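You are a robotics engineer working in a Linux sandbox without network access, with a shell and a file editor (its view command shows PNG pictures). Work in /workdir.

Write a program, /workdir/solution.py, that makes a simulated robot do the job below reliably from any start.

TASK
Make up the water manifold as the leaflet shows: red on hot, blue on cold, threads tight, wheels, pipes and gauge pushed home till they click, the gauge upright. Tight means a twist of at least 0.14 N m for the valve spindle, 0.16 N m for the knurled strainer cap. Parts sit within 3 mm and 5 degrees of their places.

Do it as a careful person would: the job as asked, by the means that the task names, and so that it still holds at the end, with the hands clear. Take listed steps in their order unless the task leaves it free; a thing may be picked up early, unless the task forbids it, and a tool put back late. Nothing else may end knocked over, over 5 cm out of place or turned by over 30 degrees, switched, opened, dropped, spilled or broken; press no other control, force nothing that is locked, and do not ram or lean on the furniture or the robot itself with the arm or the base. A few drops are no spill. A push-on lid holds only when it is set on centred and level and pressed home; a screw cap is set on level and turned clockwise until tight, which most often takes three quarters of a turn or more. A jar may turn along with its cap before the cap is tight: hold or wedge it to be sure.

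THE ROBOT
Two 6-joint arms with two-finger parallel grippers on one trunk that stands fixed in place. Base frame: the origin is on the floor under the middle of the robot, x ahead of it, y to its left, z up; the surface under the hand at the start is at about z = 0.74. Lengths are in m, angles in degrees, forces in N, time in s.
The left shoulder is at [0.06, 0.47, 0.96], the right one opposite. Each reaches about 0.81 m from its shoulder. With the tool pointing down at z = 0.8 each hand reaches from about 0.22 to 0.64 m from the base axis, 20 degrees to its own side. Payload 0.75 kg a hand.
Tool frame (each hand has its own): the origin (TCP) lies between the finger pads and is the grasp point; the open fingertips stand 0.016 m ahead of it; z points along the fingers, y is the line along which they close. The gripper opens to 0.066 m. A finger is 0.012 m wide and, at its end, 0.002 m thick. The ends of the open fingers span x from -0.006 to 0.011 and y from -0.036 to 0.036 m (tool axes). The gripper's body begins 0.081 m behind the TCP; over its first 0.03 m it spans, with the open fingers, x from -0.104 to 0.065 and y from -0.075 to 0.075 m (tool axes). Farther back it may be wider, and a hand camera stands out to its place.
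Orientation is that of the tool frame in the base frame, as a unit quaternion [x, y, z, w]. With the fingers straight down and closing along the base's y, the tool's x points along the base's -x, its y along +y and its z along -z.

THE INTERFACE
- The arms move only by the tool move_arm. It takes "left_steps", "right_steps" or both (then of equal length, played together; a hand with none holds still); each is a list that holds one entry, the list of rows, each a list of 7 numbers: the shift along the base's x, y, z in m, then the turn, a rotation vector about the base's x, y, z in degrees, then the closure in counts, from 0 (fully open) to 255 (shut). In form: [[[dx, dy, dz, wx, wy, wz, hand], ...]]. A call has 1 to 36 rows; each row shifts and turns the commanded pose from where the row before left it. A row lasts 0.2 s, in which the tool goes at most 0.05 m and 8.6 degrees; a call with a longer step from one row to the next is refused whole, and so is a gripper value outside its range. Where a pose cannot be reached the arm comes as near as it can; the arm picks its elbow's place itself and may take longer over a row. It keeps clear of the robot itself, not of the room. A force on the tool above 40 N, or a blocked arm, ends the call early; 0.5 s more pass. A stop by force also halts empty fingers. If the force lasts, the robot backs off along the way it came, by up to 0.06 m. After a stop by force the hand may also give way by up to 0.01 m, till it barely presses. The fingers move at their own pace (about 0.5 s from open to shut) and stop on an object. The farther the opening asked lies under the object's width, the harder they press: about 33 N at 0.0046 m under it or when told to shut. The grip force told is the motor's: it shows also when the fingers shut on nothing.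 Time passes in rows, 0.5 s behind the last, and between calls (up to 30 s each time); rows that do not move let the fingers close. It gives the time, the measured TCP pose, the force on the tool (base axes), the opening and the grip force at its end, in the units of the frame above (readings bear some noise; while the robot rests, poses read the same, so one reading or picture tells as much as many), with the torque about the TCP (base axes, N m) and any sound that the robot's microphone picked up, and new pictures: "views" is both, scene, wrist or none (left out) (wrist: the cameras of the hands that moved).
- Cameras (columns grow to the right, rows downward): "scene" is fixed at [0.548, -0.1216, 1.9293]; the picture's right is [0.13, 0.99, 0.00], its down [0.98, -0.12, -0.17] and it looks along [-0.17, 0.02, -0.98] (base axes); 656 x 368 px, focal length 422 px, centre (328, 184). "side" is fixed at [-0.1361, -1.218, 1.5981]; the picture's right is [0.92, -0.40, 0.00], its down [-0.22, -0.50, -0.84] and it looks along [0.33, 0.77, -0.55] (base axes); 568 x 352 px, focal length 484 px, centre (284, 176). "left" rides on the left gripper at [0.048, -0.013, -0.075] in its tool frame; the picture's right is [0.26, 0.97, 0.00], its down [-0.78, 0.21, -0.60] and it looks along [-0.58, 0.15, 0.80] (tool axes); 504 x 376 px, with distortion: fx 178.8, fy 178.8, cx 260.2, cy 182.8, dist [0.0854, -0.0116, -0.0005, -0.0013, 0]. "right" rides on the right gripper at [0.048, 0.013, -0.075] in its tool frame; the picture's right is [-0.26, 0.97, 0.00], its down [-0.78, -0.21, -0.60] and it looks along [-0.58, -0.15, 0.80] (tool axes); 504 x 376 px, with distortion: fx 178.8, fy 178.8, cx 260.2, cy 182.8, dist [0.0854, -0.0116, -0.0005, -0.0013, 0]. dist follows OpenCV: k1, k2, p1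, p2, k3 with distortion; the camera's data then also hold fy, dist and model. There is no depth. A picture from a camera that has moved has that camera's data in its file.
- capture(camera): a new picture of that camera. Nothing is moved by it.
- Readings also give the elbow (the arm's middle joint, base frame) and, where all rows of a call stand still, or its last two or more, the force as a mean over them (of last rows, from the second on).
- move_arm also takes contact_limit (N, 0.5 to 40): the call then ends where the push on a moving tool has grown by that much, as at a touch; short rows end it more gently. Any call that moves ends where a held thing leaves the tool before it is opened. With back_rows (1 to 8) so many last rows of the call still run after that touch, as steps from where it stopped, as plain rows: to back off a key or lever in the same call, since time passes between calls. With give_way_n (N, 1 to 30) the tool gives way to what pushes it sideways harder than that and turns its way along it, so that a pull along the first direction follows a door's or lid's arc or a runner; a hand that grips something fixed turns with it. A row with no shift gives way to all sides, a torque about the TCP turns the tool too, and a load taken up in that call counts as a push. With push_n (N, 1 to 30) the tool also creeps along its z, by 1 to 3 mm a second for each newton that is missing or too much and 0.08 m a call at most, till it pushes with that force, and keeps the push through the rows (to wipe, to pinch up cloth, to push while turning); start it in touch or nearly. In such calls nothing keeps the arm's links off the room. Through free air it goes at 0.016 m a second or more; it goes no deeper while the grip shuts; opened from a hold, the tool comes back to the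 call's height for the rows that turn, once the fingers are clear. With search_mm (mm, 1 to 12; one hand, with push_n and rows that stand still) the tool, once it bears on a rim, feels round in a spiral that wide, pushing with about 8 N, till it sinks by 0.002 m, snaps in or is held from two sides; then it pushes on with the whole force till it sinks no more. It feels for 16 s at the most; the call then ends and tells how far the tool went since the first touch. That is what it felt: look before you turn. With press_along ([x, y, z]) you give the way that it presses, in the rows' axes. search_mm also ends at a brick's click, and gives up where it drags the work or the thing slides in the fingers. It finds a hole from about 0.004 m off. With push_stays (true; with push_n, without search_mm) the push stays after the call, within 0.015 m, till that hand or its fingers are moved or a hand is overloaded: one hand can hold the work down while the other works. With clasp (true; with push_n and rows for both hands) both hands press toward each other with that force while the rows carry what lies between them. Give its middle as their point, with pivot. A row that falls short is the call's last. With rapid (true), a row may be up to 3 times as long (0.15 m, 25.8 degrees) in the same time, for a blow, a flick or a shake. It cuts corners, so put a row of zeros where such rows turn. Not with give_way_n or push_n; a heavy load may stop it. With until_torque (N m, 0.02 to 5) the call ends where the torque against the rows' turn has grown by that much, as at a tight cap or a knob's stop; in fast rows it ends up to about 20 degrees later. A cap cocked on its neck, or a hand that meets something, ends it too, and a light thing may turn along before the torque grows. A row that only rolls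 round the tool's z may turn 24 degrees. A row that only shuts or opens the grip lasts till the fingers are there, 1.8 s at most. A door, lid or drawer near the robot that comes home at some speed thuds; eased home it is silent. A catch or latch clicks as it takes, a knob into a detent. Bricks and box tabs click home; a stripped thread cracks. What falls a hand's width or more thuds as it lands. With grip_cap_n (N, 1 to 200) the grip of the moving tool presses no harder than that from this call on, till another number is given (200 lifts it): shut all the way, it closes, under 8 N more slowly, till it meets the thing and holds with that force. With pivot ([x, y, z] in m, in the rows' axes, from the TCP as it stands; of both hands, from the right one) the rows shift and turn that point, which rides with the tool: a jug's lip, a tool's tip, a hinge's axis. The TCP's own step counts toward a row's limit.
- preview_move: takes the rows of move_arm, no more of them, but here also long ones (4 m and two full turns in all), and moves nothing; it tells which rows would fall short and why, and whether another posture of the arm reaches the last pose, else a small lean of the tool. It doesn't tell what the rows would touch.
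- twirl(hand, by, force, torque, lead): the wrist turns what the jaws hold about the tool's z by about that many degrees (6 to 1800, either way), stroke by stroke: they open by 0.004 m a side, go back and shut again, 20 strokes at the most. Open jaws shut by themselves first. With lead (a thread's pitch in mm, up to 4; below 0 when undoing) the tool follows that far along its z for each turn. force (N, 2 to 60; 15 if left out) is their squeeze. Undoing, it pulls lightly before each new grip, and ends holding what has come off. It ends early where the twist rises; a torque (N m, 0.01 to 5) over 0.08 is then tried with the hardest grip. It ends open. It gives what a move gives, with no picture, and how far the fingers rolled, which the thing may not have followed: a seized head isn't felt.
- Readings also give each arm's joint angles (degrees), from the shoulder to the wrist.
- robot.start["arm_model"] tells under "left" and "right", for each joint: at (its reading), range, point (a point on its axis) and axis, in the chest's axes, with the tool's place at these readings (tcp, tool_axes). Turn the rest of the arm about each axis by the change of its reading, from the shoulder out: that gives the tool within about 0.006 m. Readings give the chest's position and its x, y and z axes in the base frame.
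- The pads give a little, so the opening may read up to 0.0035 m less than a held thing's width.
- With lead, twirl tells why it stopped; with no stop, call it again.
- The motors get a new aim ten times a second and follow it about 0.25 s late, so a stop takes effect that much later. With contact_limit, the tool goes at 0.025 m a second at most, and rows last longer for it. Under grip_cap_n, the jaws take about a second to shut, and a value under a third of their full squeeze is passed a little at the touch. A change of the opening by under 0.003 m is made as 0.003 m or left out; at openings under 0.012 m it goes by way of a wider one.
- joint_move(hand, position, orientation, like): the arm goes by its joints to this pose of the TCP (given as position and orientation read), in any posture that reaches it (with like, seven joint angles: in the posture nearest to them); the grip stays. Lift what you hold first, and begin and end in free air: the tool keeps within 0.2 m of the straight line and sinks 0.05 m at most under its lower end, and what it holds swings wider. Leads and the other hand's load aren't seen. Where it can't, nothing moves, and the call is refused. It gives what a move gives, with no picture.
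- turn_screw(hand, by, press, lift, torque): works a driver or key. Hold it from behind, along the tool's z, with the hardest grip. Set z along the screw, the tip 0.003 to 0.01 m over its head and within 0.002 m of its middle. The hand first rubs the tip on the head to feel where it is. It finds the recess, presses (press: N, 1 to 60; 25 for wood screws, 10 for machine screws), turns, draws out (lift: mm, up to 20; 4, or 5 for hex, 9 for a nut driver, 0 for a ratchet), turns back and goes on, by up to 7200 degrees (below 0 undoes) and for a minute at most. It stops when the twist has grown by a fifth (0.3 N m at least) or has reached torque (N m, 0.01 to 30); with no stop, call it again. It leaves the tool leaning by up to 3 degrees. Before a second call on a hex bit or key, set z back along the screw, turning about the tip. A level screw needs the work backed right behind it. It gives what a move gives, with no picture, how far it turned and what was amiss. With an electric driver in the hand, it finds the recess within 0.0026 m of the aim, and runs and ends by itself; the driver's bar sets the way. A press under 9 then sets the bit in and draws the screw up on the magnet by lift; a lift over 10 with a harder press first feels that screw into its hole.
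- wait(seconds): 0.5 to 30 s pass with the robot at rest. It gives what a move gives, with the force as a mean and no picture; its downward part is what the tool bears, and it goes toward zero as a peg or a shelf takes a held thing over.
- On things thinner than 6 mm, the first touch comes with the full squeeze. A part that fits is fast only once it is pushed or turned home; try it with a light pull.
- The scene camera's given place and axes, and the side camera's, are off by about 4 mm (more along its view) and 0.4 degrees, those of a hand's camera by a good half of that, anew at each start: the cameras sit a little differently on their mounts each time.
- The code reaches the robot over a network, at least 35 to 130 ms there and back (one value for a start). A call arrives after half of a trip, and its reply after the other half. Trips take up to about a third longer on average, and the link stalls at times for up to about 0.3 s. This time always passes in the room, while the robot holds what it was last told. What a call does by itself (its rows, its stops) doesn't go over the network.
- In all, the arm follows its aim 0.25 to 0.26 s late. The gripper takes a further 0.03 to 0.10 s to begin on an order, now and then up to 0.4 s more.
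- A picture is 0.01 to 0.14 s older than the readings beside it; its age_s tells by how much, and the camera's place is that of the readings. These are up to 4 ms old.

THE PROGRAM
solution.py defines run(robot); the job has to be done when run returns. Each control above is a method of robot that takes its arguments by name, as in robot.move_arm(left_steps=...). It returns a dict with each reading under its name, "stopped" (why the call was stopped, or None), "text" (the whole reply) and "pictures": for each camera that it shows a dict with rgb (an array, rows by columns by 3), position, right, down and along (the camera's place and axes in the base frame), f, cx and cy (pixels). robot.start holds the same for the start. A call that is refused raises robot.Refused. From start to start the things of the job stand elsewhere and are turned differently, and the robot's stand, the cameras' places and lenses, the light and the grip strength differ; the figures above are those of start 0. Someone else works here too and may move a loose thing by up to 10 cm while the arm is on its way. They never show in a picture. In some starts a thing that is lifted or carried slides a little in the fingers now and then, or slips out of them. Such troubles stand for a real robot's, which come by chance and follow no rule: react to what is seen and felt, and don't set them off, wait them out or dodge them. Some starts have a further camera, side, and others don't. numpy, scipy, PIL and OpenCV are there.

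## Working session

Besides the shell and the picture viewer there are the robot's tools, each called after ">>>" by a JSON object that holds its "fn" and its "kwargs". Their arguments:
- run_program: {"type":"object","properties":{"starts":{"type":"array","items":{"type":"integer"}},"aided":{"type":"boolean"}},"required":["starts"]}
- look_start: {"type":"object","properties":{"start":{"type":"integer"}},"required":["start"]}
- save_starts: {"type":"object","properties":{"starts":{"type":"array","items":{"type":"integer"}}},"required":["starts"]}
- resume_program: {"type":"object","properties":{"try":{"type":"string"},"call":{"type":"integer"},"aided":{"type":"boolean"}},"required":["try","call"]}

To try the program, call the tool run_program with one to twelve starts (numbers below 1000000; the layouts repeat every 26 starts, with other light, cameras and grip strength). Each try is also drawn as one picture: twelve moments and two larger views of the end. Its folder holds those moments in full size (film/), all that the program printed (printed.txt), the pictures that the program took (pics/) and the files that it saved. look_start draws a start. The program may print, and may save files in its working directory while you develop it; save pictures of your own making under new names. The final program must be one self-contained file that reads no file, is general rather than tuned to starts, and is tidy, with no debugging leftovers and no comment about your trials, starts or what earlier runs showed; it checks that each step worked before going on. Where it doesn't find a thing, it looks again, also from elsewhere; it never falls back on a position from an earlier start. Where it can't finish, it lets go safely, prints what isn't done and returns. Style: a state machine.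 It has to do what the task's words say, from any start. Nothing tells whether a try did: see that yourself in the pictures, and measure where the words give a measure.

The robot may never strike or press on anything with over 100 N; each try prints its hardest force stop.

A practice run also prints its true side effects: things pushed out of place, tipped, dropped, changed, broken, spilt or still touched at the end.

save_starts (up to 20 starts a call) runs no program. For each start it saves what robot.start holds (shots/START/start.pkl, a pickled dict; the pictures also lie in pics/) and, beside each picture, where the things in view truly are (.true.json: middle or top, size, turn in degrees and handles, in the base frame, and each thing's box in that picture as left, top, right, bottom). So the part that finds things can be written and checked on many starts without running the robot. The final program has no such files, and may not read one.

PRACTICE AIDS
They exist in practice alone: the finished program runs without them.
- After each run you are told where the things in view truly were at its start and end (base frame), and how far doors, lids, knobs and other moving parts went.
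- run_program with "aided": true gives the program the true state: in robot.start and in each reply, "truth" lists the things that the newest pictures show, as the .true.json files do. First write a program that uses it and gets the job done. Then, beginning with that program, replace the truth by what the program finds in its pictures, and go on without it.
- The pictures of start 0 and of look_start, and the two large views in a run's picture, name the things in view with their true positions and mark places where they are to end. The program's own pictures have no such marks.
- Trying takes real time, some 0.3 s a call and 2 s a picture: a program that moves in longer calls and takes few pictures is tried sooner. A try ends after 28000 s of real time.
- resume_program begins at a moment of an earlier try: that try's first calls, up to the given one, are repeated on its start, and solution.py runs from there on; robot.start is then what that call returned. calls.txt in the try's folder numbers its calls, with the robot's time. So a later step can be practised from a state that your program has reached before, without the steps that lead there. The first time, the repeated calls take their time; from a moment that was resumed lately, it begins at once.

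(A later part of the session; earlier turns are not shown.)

```bash
cd /workdir; cmp solution.py /tmp/solution_v9.py && echo same; wc -l solution.py; ls runs | tail -20; sed -n '/^def route/,$p' src/m7_plan.py
```

```text
same
2469 solution.py
040_start1018
040_start1019
040_start1020
040_start1021
040_start1022
040_start1023
041_start1022
042_start1024
042_start1025
042_start1026
042_start1027
042_start1028
042_start1029
042_start1030
042_start1031
042_start1032
042_start1033
042_start1034
042_start1035
043_start1032
def route(side, start, goal, terrain, opening, load):
    """Stations from one posture to another between which the hand and its load (points) keep clear."""
    lift = np.radians([0, -7, 4, 0, 0, 0])
    points, need = hand_points(opening)
    points, need = np.vstack([points[::2], load]), np.r_[need[::2], np.zeros(len(load))]

    def spare(q):
        return (terrain.clearance(forward(side, q).apply(points)) - need).min(-1)

    ends = spare(np.array([start, goal]))
    best = -np.inf, None
    for up, down in sorted(lattice(range(6), range(6)).tolist(), key=lambda k: sum(k) + 0.1 * abs(k[0] - k[1])):
        stations = [start + up * lift] * bool(up) + [goal + down * lift] * bool(down) + [goal]
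        way = np.vstack([np.linspace(a, b, int(np.abs(b - a).max() / (2 * DEG)) + 3)
                         for a, b in zip([start] + stations, stations)])
        places = forward(side, way).p
        eased = [end - 3 * MM + 0.15 * np.linalg.norm(places - p, axis=1) for end, p in zip(ends, places[[0, -1]])]
        margin = (spare(way) - np.minimum(np.minimum(*eased), 18 * MM)).min()
        if margin >= 0:
            return stations
        best = max(best, (margin, stations), key=lambda b: b[0])
    if best[0] < -12 * MM:
        raise Trouble(f'no free way for the {side} arm')
    return best[1]
```

```bash
cd /workdir; cat src/m2_arm.py; cat src/m1_kin.py
```

```text
# ---------------------------------------------------------------- arm control

STIFFNESS = np.array([180., 185, 360, 40, 110, 30])
ROW_SHIFT = 0.048
ROW_TURN = 8.4 * DEG
MAX_ROWS = 36
BLOCKED = 7 * MM


class Trouble(Exception):
    """A step did not go as planned; the state machine decides how to go on."""


class Arm:
    """One arm. Its soft joints sag and stick, so each is aimed past its goal by what it is known to trail."""

    def __init__(self, robot, side):
        self.robot, self.side = robot, side
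        self.offset = np.zeros(6)
        self.trail = np.zeros((2, 6))
        self.way = np.zeros(6)
        self.closure = 0
        self.command = None
        self.clicks = 0
        self.read(robot.start)

    def read(self, reply):
        """Blends the coarse joint readings with the finer reading of the tool's pose."""
        side = self.side
        q = np.radians(np.delete(np.array(reply[side + '_joint angles'], float), 2)) * READING_SIGN[side]
        tool = forward(side, q)
        turn = Rotation.from_quat(reply[side + '_orientation']).as_matrix() @ tool.R.T
        weight = np.repeat([1 / (0.05 * MM), 1 / (0.04 * DEG)], 3)
        rows = np.vstack([jacobian(side, q) * weight[:, None], np.eye(6) / (0.03 * DEG)])
        miss = np.r_[np.r_[reply[side + '_position'] - tool.p, to_vector(turn)] * weight, np.zeros(6)]
        self.q = q + np.linalg.lstsq(rows, miss, rcond=None)[0]
        self.opening = reply[side + '_opening']
        self.torque = np.array(reply[side + '_ft_torque'], float)
        heard = ' '.join(line for line in reply.get('text', '').splitlines() if line.startswith('heard'))
        self.clicks += ('snap' in heard or 'click' in heard) - ('pop' in heard)
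        self.reply = reply

    @property
    def tool(self):
        return forward(self.side, self.q + self.offset)

    def solve(self, tool, near=None):
        q = inverse(self.side, tool, self.q if near is None else near)
        return None if q is None else q - self.offset

    def aim(self, q, way):
        """The command that brings the joints to q when each comes from the given side (-1 to 1)."""
        upper, fore = np.sin(q[1] + 0.2), np.sin(q[1] + q[2])
        tool, axes, _ = chain(self.side, q)
        hand = axes @ np.cross(tool.axis, -Z)
        sag = np.array([0, 1.0 * upper + 0.72 * fore + 0.08 * hand[1], 0.33 * fore + 0.19 * hand[2],
                        0.2 * hand[3], 0.25 * hand[4], 0])
        friction = np.array([0.145, 0.58 * upper + 0.83 * fore + 0.15 * hand[1], 0.41, 0.09, 0.17, 0.11])
        learned = self.trail[0] * (1 - way) / 2 + self.trail[1] * (1 + way) / 2
        return q + (friction * way - sag) * DEG + learned

    def learn(self, goal, gain):
        miss = np.clip(goal - self.q, -0.5 * DEG, 0.5 * DEG) * gain * np.abs(self.way)
        self.trail[0] += miss * np.where(self.way < 0, 1, 0.3)
        self.trail[1] += miss * np.where(self.way > 0, 1, 0.3)
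        self.trail = np.clip(self.trail, -0.8 * DEG, 0.8 * DEG)

    def swing(self, q, splits=3):
        """Goes by the joints through free air, in halves if need be; this also makes the command known again."""
        self.way = np.where(np.abs(q - self.q) > 0.5 * DEG, np.sign(q - self.q), 0)
        command = np.clip(self.aim(q, self.way), JOINT_MIN, JOINT_MAX)
        tool = forward(self.side, command)
        like = np.insert(np.degrees(command * READING_SIGN[self.side]), 2, 0)
        try:
            self.read(self.robot.joint_move(hand=self.side, position=tool.p.tolist(), like=like.tolist(),
                                            orientation=Rotation.from_matrix(tool.R).as_quat().tolist()))
        except self.robot.Refused as why:
            if not splits:
                raise Trouble(f'the {self.side} arm cannot swing there ({why})')
            self.swing((self.q + q) / 2, splits - 1)
            return self.swing(q, splits - 1)
        self.command = command
        self.check_stop()

    def check_stop(self):
        if self.reply['stopped'] or 'out of reach' in self.reply['text']:
            self.command = None
            raise Trouble(f"the {self.side} arm {self.reply['stopped'] or 'fell short'}")

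    def play(self, commands, closures=None, **options):
        """Sends joint commands, one a row, as the tool steps that move_arm takes."""
        if self.command is None:
            self.command = self.q.copy()
        closures = closures or [self.closure] * len(commands)
        rows, last = [], forward(self.side, self.command)
        for command, closure in zip(commands, closures):
            tool = forward(self.side, command)
            shift, turn = tool.p - last.p, to_vector(tool.R @ last.R.T)
            n = max(1, int(np.ceil(max(norm(shift) / ROW_SHIFT, norm(turn) / ROW_TURN))))
            rows += [(np.r_[shift, np.degrees(turn)] / n).tolist() + [int(closure)]] * n
            last = tool
        self.closure = closures[-1]
        self.command = commands[-1]
        for i in range(0, len(rows), MAX_ROWS):
            self.read(self.robot.move_arm(**{self.side + '_steps': [rows[i:i + MAX_ROWS]]}, **options))
            self.check_stop()

    def joints_along(self, path):
        qs = [self.q]
        for tool in path:
            qs.append(self.solve(tool, qs[-1]))
            if qs[-1] is None or np.abs(qs[-1] - qs[-2]).max() > 50 * DEG:
                raise Trouble(f'a pose is out of the reach of the {self.side} arm')
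        return qs[1:]

    def commands_along(self, qs):
        commands, turning = [], self.q.copy()
        for q in qs:
            moved = np.abs(q - turning) > 0.04 * DEG
            self.way = np.where(moved, np.sign(q - turning), self.way if commands else 0)
            turning = np.where(moved, q, turning)
            commands.append(self.aim(q, self.way))
        return commands

    def follow(self, path, gain=0.15, **options):
        qs = self.joints_along(path)
        self.play(self.commands_along(qs), **options)
        if norm(self.tool.p - path[-1].p) < BLOCKED:
            self.learn(qs[-1], gain)

    def line(self, goal, step=0.02, start=None):
        """Poses on the straight way to the goal; the last steps are shorter, to arrive gently."""
        start = start or self.tool
        size = max(norm(goal.p - start.p) / step, norm(to_vector(goal.R @ start.R.T)) / (7 * DEG))
        n = max(1, int(np.ceil(size)))
        ts = np.arange(1, n + 1) / n
        if size > 0.5:
            ts = np.r_[ts[:-1], 1 - 0.25 / n, 1]
        return [start.toward(goal, t) for t in ts]

    def go(self, goal, step=0.02, **options):
        self.follow(self.line(goal, step), **options)

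    def press(self, path, force, point):
        """Follows the path while the point (in the tool frame) pushes with that force."""
        qs = self.joints_along(path)
        bends = [jacobian(self.side, q + self.offset, tool.apply(point))[:3].T @ force / STIFFNESS
                 for q, tool in zip(qs, path)]
        self.play([command + bend for command, bend in zip(self.commands_along(qs), bends)])

    def arrive(self, goal, way, within=1.5 * MM):
        """Comes to the goal from a little way off in that direction, and again while it ends too far from it.

        Where it keeps ending short, something is in the way, and the goal gives way a little.
        """
        for attempt in range(7):
            self.go(goal.shifted(way * 5 * MM))
            self.go(goal, gain=0.25)
            miss = self.tool.p - goal.p
            if norm(miss) < within + attempt * 0.3 * MM:
                return
            if attempt and miss @ way > BLOCKED:
                break
            goal = goal.shifted(way * np.clip(miss @ way, 0, 0.8 * MM) * bool(attempt))
        raise Trouble(f'the {self.side} hand does not get to its goal')

    def relax(self):
        """Stays where it is and presses on nothing."""
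        self.way = np.zeros(6)
        self.play([self.aim(self.q, self.way)])

    def grip(self, opening, **options):
        closure = int(round(255 * (1 - np.clip(opening / MAX_OPENING, 0, 1))))
        self.play([self.command if self.command is not None else self.q], [closure], **options)
# ---------------------------------------------------------------- geometry and kinematics

MM = 0.001
DEG = np.pi / 180
X, Y, Z = np.eye(3)
SIDES = ('left', 'right')
READING_SIGN = {'left': np.array([-1., 1, 1, -1, 1, -1]), 'right': np.ones(6)}
SHOULDER = {'left': np.array([0.06, 0.47, 0.96]), 'right': np.array([0.06, -0.47, 0.96])}
JOINT_MIN = np.radians([-175, -104, 2, -175, -105, -175])
JOINT_MAX = np.radians([175, 70, 178, 175, 126, 175])
UPPER_ARM = np.array([0.05955, 0, 0.3])
FOREARM = 0.3
HAND = 0.1997
MAX_OPENING = 0.066


def rot(axis, angle):
    """Rotation matrices about a coordinate axis, one for each angle."""
    i, j = (axis + 1) % 3, (axis + 2) % 3
    m = np.zeros(np.shape(angle) + (3, 3))
    m[..., axis, axis] = 1
    m[..., i, i] = m[..., j, j] = np.cos(angle)
    m[..., j, i] = np.sin(angle)
    m[..., i, j] = -m[..., j, i]
    return m


def rot_x(angle):
    return rot(0, angle)


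def rot_y(angle):
    return rot(1, angle)


def rot_z(angle):
    return rot(2, angle)


def to_matrix(vector):
    return cv2.Rodrigues(np.asarray(vector, float))[0]


def to_vector(matrix):
    return Rotation.from_matrix(matrix).as_rotvec()


def norm(v):
    return float(np.linalg.norm(v))


def unit(v):
    return np.asarray(v, float) / np.maximum(np.linalg.norm(v, axis=-1, keepdims=True), 1e-12)


def wrap(a, period=2 * np.pi):
    return (a + period / 2) % period - period / 2


def angle_between(a, b):
    return np.arccos(np.clip((unit(a) * unit(b)).sum(-1), -1, 1))


def heading(v):
    return np.arctan2(v[..., 1], v[..., 0])


def shortest_turn(a, b):
    """The smallest rotation that takes direction a to direction b."""
    axis = np.cross(a, b)
    if norm(axis) < 1e-9:
        axis = np.cross(a, X if abs(unit(a)[0]) < 0.9 else Y)
    return to_matrix(unit(axis) * angle_between(a, b))


def lattice(*ranges):
    return np.stack(np.meshgrid(*ranges, indexing='ij'), -1).reshape(-1, len(ranges))


class Pose:
    """A rigid transform, or an array of them: place p and axes R."""

    def __init__(self, p=(0., 0., 0.), R=np.eye(3)):
        self.p, self.R = np.asarray(p, float), R
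        if self.p.shape != R.shape[:-1]:
            shape = np.broadcast_shapes(self.p.shape, R.shape[:-1])
            self.p, self.R = np.broadcast_to(self.p, shape), np.broadcast_to(R, shape + (3,))

    def __matmul__(self, other):
        return Pose(self.p + (self.R @ other.p[..., None])[..., 0], self.R @ other.R)

    def __getitem__(self, index):
        return Pose(self.p[index], self.R[index])

    def inv(self):
        return Pose(-(self.p[..., None, :] @ self.R)[..., 0, :], self.R.swapaxes(-1, -2))

    def apply(self, points):
        return points @ self.R.swapaxes(-1, -2) + (self.p if self.p.ndim == 1 else self.p[..., None, :])

    def local(self, points):
        return (points - self.p) @ self.R

    def shifted(self, d):
        return Pose(self.p + d, self.R)

    def turned(self, turn, about):
        return Pose(about, turn) @ self.shifted(-about)

    def toward(self, other, t):
        return Pose(self.p + t * (other.p - self.p), to_matrix(t * to_vector(other.R @ self.R.T)) @ self.R)

    @property
    def axis(self):
        return self.R[..., 2]


def stack(poses, axis=0):
    return Pose(np.stack([pose.p for pose in poses], axis), np.stack([pose.R for pose in poses], axis))


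def tool_axes(azimuth, lean, roll=0.0):
    """Fingers down, then leaned so that they point toward azimuth; the camera is on the low side."""
    return rot_z(azimuth) @ rot_y(np.pi - lean) @ rot_z(roll)


def chain(side, q):
    """Tool pose, joint axes and a point on each axis."""
    r1 = rot_z(q[..., 0])
    r2 = r1 @ rot_y(q[..., 1])
    r3 = r2 @ rot_y(q[..., 2])
    r4 = r3 @ rot_z(q[..., 3])
    r5 = r4 @ rot_y(q[..., 4])
    r6 = r5 @ rot_z(q[..., 5])
    elbow = SHOULDER[side] + r2 @ UPPER_ARM
    base, wrist = np.broadcast_to(SHOULDER[side], elbow.shape), elbow + r3[..., 2] * FOREARM
    axes = np.stack([r1[..., 2], r2[..., 1], r3[..., 1], r4[..., 2], r5[..., 1], r6[..., 2]], -2)
    return Pose(wrist + r6[..., 2] * HAND, r6), axes, np.stack([base, base, elbow, wrist, wrist, wrist], -2)


def forward(side, q):
    return chain(side, q)[0]


def jacobian(side, q, point=None):
    tool, axes, points = chain(side, q)
    return np.vstack([np.cross(axes, (tool.p if point is None else point) - points).T, axes.T])


def postures(side, tool):
    """The joint angles that give each tool pose, with the wrist bent one way and the other; NaN where none do."""
    w = tool.p - tool.axis * HAND - SHOULDER[side]
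    upper, bend = norm(UPPER_ARM), np.arctan2(UPPER_ARM[0], UPPER_ARM[2])
    c = ((w * w).sum(-1) - upper ** 2 - FOREARM ** 2) / (2 * upper * FOREARM)
    e = np.arccos(np.clip(c, -1, 1))
    q1, q3 = heading(w), e + bend
    q2 = np.arctan2(np.hypot(w[..., 0], w[..., 1]), w[..., 2]) - bend
    q2 = q2 - np.arctan2(FOREARM * np.sin(e), upper + FOREARM * c)
    m = rot_y(-q2 - q3) @ rot_z(-q1) @ tool.R
    q4, q5, q6 = heading(m[..., 2]), np.arccos(np.clip(m[..., 2, 2], -1, 1)), np.arctan2(m[..., 2, 1], -m[..., 2, 0])
    q = np.stack([np.stack([q1, q2, q3, q4, q5, q6], -1),
                  np.stack([q1, q2, q3, wrap(q4 + np.pi), -q5, wrap(q6 + np.pi)], -1)], -2)
    q[~(((q > JOINT_MIN) & (q < JOINT_MAX)).all(-1) & (np.abs(c) < 1)[..., None])] = np.nan
    return q


def inverse(side, tool, near):
    """The joint angles nearest to `near` that give this tool pose, or None."""
    options = [q for q in postures(side, tool) if not np.isnan(q[0])]
    return min(options, key=lambda q: np.abs(q - near)[3:].sum()) if options else None
```

```bash
cd /workdir; ls runs/042_start1025 runs/042_start1025/film | head -50; ls runs/043_start1032 runs/043_start1032/dv | head -60; tail -30 runs/043_start1032/printed.txt; tail -8 runs/043_start1032/calls.txt; cat exp/first.py
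```

```text
runs/042_start1025:
calls.txt
film
film.png
pics
printed.txt
solution.py

runs/042_start1025/film:
00_0s.png
01_54s.png
02_101s.png
03_167s.png
04_262s.png
05_406s.png
06_561s.png
07_730s.png
08_901s.png
09_1109s.png
10_1366s.png
11_1671s.png
runs/043_start1032:
calls.txt
dv
film
film.png
log.txt
pics
printed.txt
solution.py

runs/043_start1032/dv:
s0000_set_up.pkl
s0003_calibrate.pkl
s0033_recover.pkl
s0036_survey.pkl
v0003.pkl
v0005.pkl
v0007.pkl
v0009.pkl
v0011.pkl
v0013.pkl
v0015.pkl
v0018.pkl
v0021.pkl
v0023.pkl
v0025.pkl
v0027.pkl
v0029.pkl
v0032.pkl
v0038.pkl
calibrate: the right arm stopped (right hand): the force on the tool passed its limit at 54 N (the readings are from after the stop); the commanded pose is now the measured one
31 67.6 s joint_move
32 67.7 s capture
33 70.7 s joint_move
34 71.5 s move_arm
35 72.3 s move_arm
36 73.8 s move_arm
37 75.9 s joint_move
38 76.0 s capture
import os
os.environ['OMP_NUM_THREADS']=os.environ['OPENBLAS_NUM_THREADS']='1'
from harness import *
def run(robot):
    f=Arm.swing
    def g(a,q,splits=3):
        q0=a.q.copy()
        try: return f(a,q,splits)
        finally: log('  swing',a.side,q0/DEG,'->',q/DEG,'got',a.q/DEG,'off',a.offset/DEG,'F',a.reply[a.side+'_ft_force'],a.reply[a.side+'_ft_torque'])
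    Arm.swing=g
    drive(robot,stop=lambda F:F.statename=='scout')
```

```bash
cd /workdir; cat src/m8_hands.py
```

```text
# ---------------------------------------------------------------- handling

TURNING_GRIP = {SPINDLES: 16, CAPS: 18, GAUGES: 200}
TIGHT_TWIST = 0.25
FLATS, CAMMED = 23.9 * MM, 1.2 * MM


class Held:
    """A part between an arm's fingers."""

    def __init__(self, arm, kind, pose):
        self.arm, self.kind, self.width = arm, kind, arm.opening
        self.place = self.gripped = squared(arm.tool.inv() @ pose)
        self.stood, self.tumbled = pose.axis[2] > 0.9, is_tumbled(kind, pose)
        self.seen = False
        self.troubles = 0

    @property
    def pose(self):
        return self.arm.tool @ self.place

    @property
    def gone(self):
        return self.arm.opening < 0.5 * self.width

    def tool_for(self, pose):
        return pose @ self.place.inv()


class Hands:
    """The two arms with their cameras. One works while the other stays parked."""

    def __init__(self, robot):
        self.robot = robot
        self.arms = {side: Arm(robot, side) for side in SIDES}
        self.arm = self.held = self.bench = None
        self.scene_error = Pose()

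    def overhead(self):
        picture = self.robot.capture(camera='scene')['pictures']['scene']
        return View(picture, self.scene_error @ given_pose(picture))

    def look(self):
        picture = self.robot.capture(camera=self.arm.side)['pictures'][self.arm.side]
        view = self.bench.calibration.view(self.arm, picture)
        view.carried = [(self.held.kind.shape, self.held.pose)] if self.held else []
        return view

    @property
    def load(self):
        return self.held.place.apply(self.held.kind.shape.corners) if self.held else np.zeros((0, 3))

    def travel(self, side, q, opening=None):
        if self.arm and self.arm.side != side:
            self.park()
        arm = self.arm = self.arms[side]
        if q is None:
            raise Trouble(f'a pose is out of the reach of the {side} arm')
        if opening is not None and opening < arm.opening - 1 * MM:
            arm.grip(opening)
        for station in route(side, arm.q + arm.offset, q, self.bench.terrain(), arm.opening, self.load):
            arm.swing(station - arm.offset)
        if opening is not None and opening > arm.opening + 1 * MM:
            arm.grip(opening)

    def park(self):
        if self.arm:
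            self.travel(self.arm.side, parking(self.arm.side))
            self.arm = None

    def view_of(self, target, slant, used):
        """A close view of the target from a place other than the used ones, to which it is added."""
        handicaps = {side: 1.5 * (arm is not self.arm) for side, arm in self.arms.items()
                     if arm is self.arm or not self.held}
        plan = plan_view(target, slant, self.bench.terrain(), handicaps, used, self.load)
        if not plan:
            return None
        self.travel(plan.side, plan.q, None if self.held else MAX_OPENING)
        view = self.look()
        used.append(view.pose.p)
        return view

    def rise(self, height):
        arm = self.arm
        goal = arm.tool.shifted(way_back(arm.tool) * height)
        if arm.solve(goal) is None:
            goal = forward(arm.side, arm.q + arm.offset - np.array([0, height / 0.5, 0, 0, 0, 0]))
        arm.go(goal)

    def seize(self, kind, pose, tool, width):
        """Comes down on a part and shuts the fingers on it."""
        arm = self.arm
        arm.arrive(tool, way_back(tool))
        arm.grip(0, grip_cap_n=kind.squeeze)
        if abs(arm.opening - width) > 4.5 * MM:
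            raise Trouble(f'the fingers did not close on the {kind.name} as they should')
        self.held = Held(arm, kind, pose)

    def release(self):
        """Stops pressing, opens the fingers and lifts them clear."""
        arm, self.held = self.arm, None
        arm.relax()
        arm.grip(widened(arm.opening, 12 * MM))
        self.rise(0.05)

    def check_hold(self):
        """Looks how the part lies in the fingers now. Where they hide it, it is taken to lie as before."""
        held, view = self.held, self.look()
        if held.gone:
            raise Trouble(f'the {held.kind.name} has slipped out of the fingers')
        fit = find_held(view, held.kind, held.pose, self.bench.assembly())
        held.seen = fit.score > 0.3
        if held.seen:
            pose, gripped = fit.pose, self.arm.tool @ held.gripped
            if held.stood and norm(pose.p - gripped.p) < 4.5 * MM:
                pose = steadied(pose, gripped, held.kind.shape, view.pose.p)
            held.place = self.arm.tool.inv() @ pose
        return view

    def align(self, job):
        """The job's seat, and the tool pose that puts the held part straight onto its mouth."""
        held, view = self.held, self.check_hold()
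        if not held.seen:
            raise Trouble(f'the {held.kind.name} is not seen in the fingers')
        others = self.bench.assembly(job)[1:] + [(held.kind.shape, held.pose)]
        seat = self.bench.calibration.locate(view, others) @ job.seat
        return seat, held.tool_for(Pose(seat.p, shortest_turn(held.pose.axis, seat.axis) @ held.pose.R))

    def sink(self, mouth, axis, depth, least, most):
        """Presses the held part in from the tool pose at its mouth, harder only while it does not yield."""
        arm, force, clicks = self.arm, least, self.arm.clicks
        reached = (mouth.p - arm.tool.p) @ axis
        while reached < depth and force <= most and arm.clicks == clicks:
            arm.press([mouth.shifted(-axis * (reached + 1.5 * MM))] * 2, -axis * force, self.held.place.p)
            before, reached = reached, (mouth.p - arm.tool.p) @ axis
            force += 3 * (reached - before < 1.5 * MM)
        return reached

    def offer(self, job, nudge):
        """Sets the held part lightly into its seat from just above, this far off where the picture puts it."""
        seat, mouth = self.align(job)
        across = unit(np.cross(seat.axis, np.cross(mouth.R[:, 1], seat.axis)))
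        mouth = mouth.shifted(np.c_[np.cross(across, seat.axis), across] @ nudge)
        self.arm.go(mouth.shifted(seat.axis * 3 * MM), step=0.008)
        self.arm.follow([mouth.shifted(seat.axis * height * MM) for height in (2, 0, -1.5)], gain=0)
        self.sink(mouth, seat.axis, job.kind.entry + 1 * MM, 2, 11)

    def straddle(self, job, spans):
        """Sets the open fingers round a seated part, ready to turn it; gives the strokes' plan and centre."""
        collar, bench = Z * COLLAR[job.kind], self.bench
        centre = (bench.manifold @ job.pose).apply(collar)
        plan = plan_strokes(centre, job.kind.waist.width + 1.5 * MM, bench.terrain(job), spans)
        if not plan:
            raise Trouble(f'there is no room to turn the {job.name}')
        above = stroke_tools(centre + Z * 0.04, plan.start, plan.lean, plan.roll)
        self.travel(plan.side, inverse(plan.side, above, plan.q), plan.opening)
        centre = (bench.calibration.locate(self.look(), bench.assembly()[1:]) @ job.pose).apply(collar)
        self.arm.arrive(stroke_tools(centre, plan.start, plan.lean, plan.roll), Z)
        return plan, centre

    def stroke(self, kind, plan, centre):
        """Grips and turns along the planned arc till the part resists; gives the angle and whether it did."""
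        arm, angle = self.arm, 0.0
        arm.grip(0, grip_cap_n=TURNING_GRIP[kind])
        if abs(arm.opening - kind.waist.width) > 4.5 * MM:
            raise Trouble(f'the fingers did not close on the {kind.name} as they should')
        narrowest = arm.opening
        cornered = kind is SPINDLES and narrowest > FLATS + 0.5 * MM
        count = int(np.ceil(abs(plan.span) / ((16 if cornered else 31) * DEG)))
        for angles in np.linspace(0, plan.span, 4 * count + 1)[1:].reshape(count, 4):
            arm.press(list(stroke_tools(centre, plan.start - angles, plan.lean, plan.roll)), -3 * Z, pad_point())
            angle, narrowest = angles[-1], min(narrowest, arm.opening)
            twist = -arm.torque @ arm.tool.axis / np.cos(plan.lean)
            if twist > TIGHT_TWIST or (kind is SPINDLES and arm.opening - narrowest > CAMMED):
                return angle, True
        return angle, False

    def unwind(self, plan, centre, angle):
        """Takes the open fingers back to where the arc begins."""
        angles = np.linspace(angle, 0, int(abs(angle) / (7.5 * DEG)) + 2)[1:]
        self.arm.follow(list(stroke_tools(centre, plan.start - np.r_[angles, 0], plan.lean, plan.roll)))
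```

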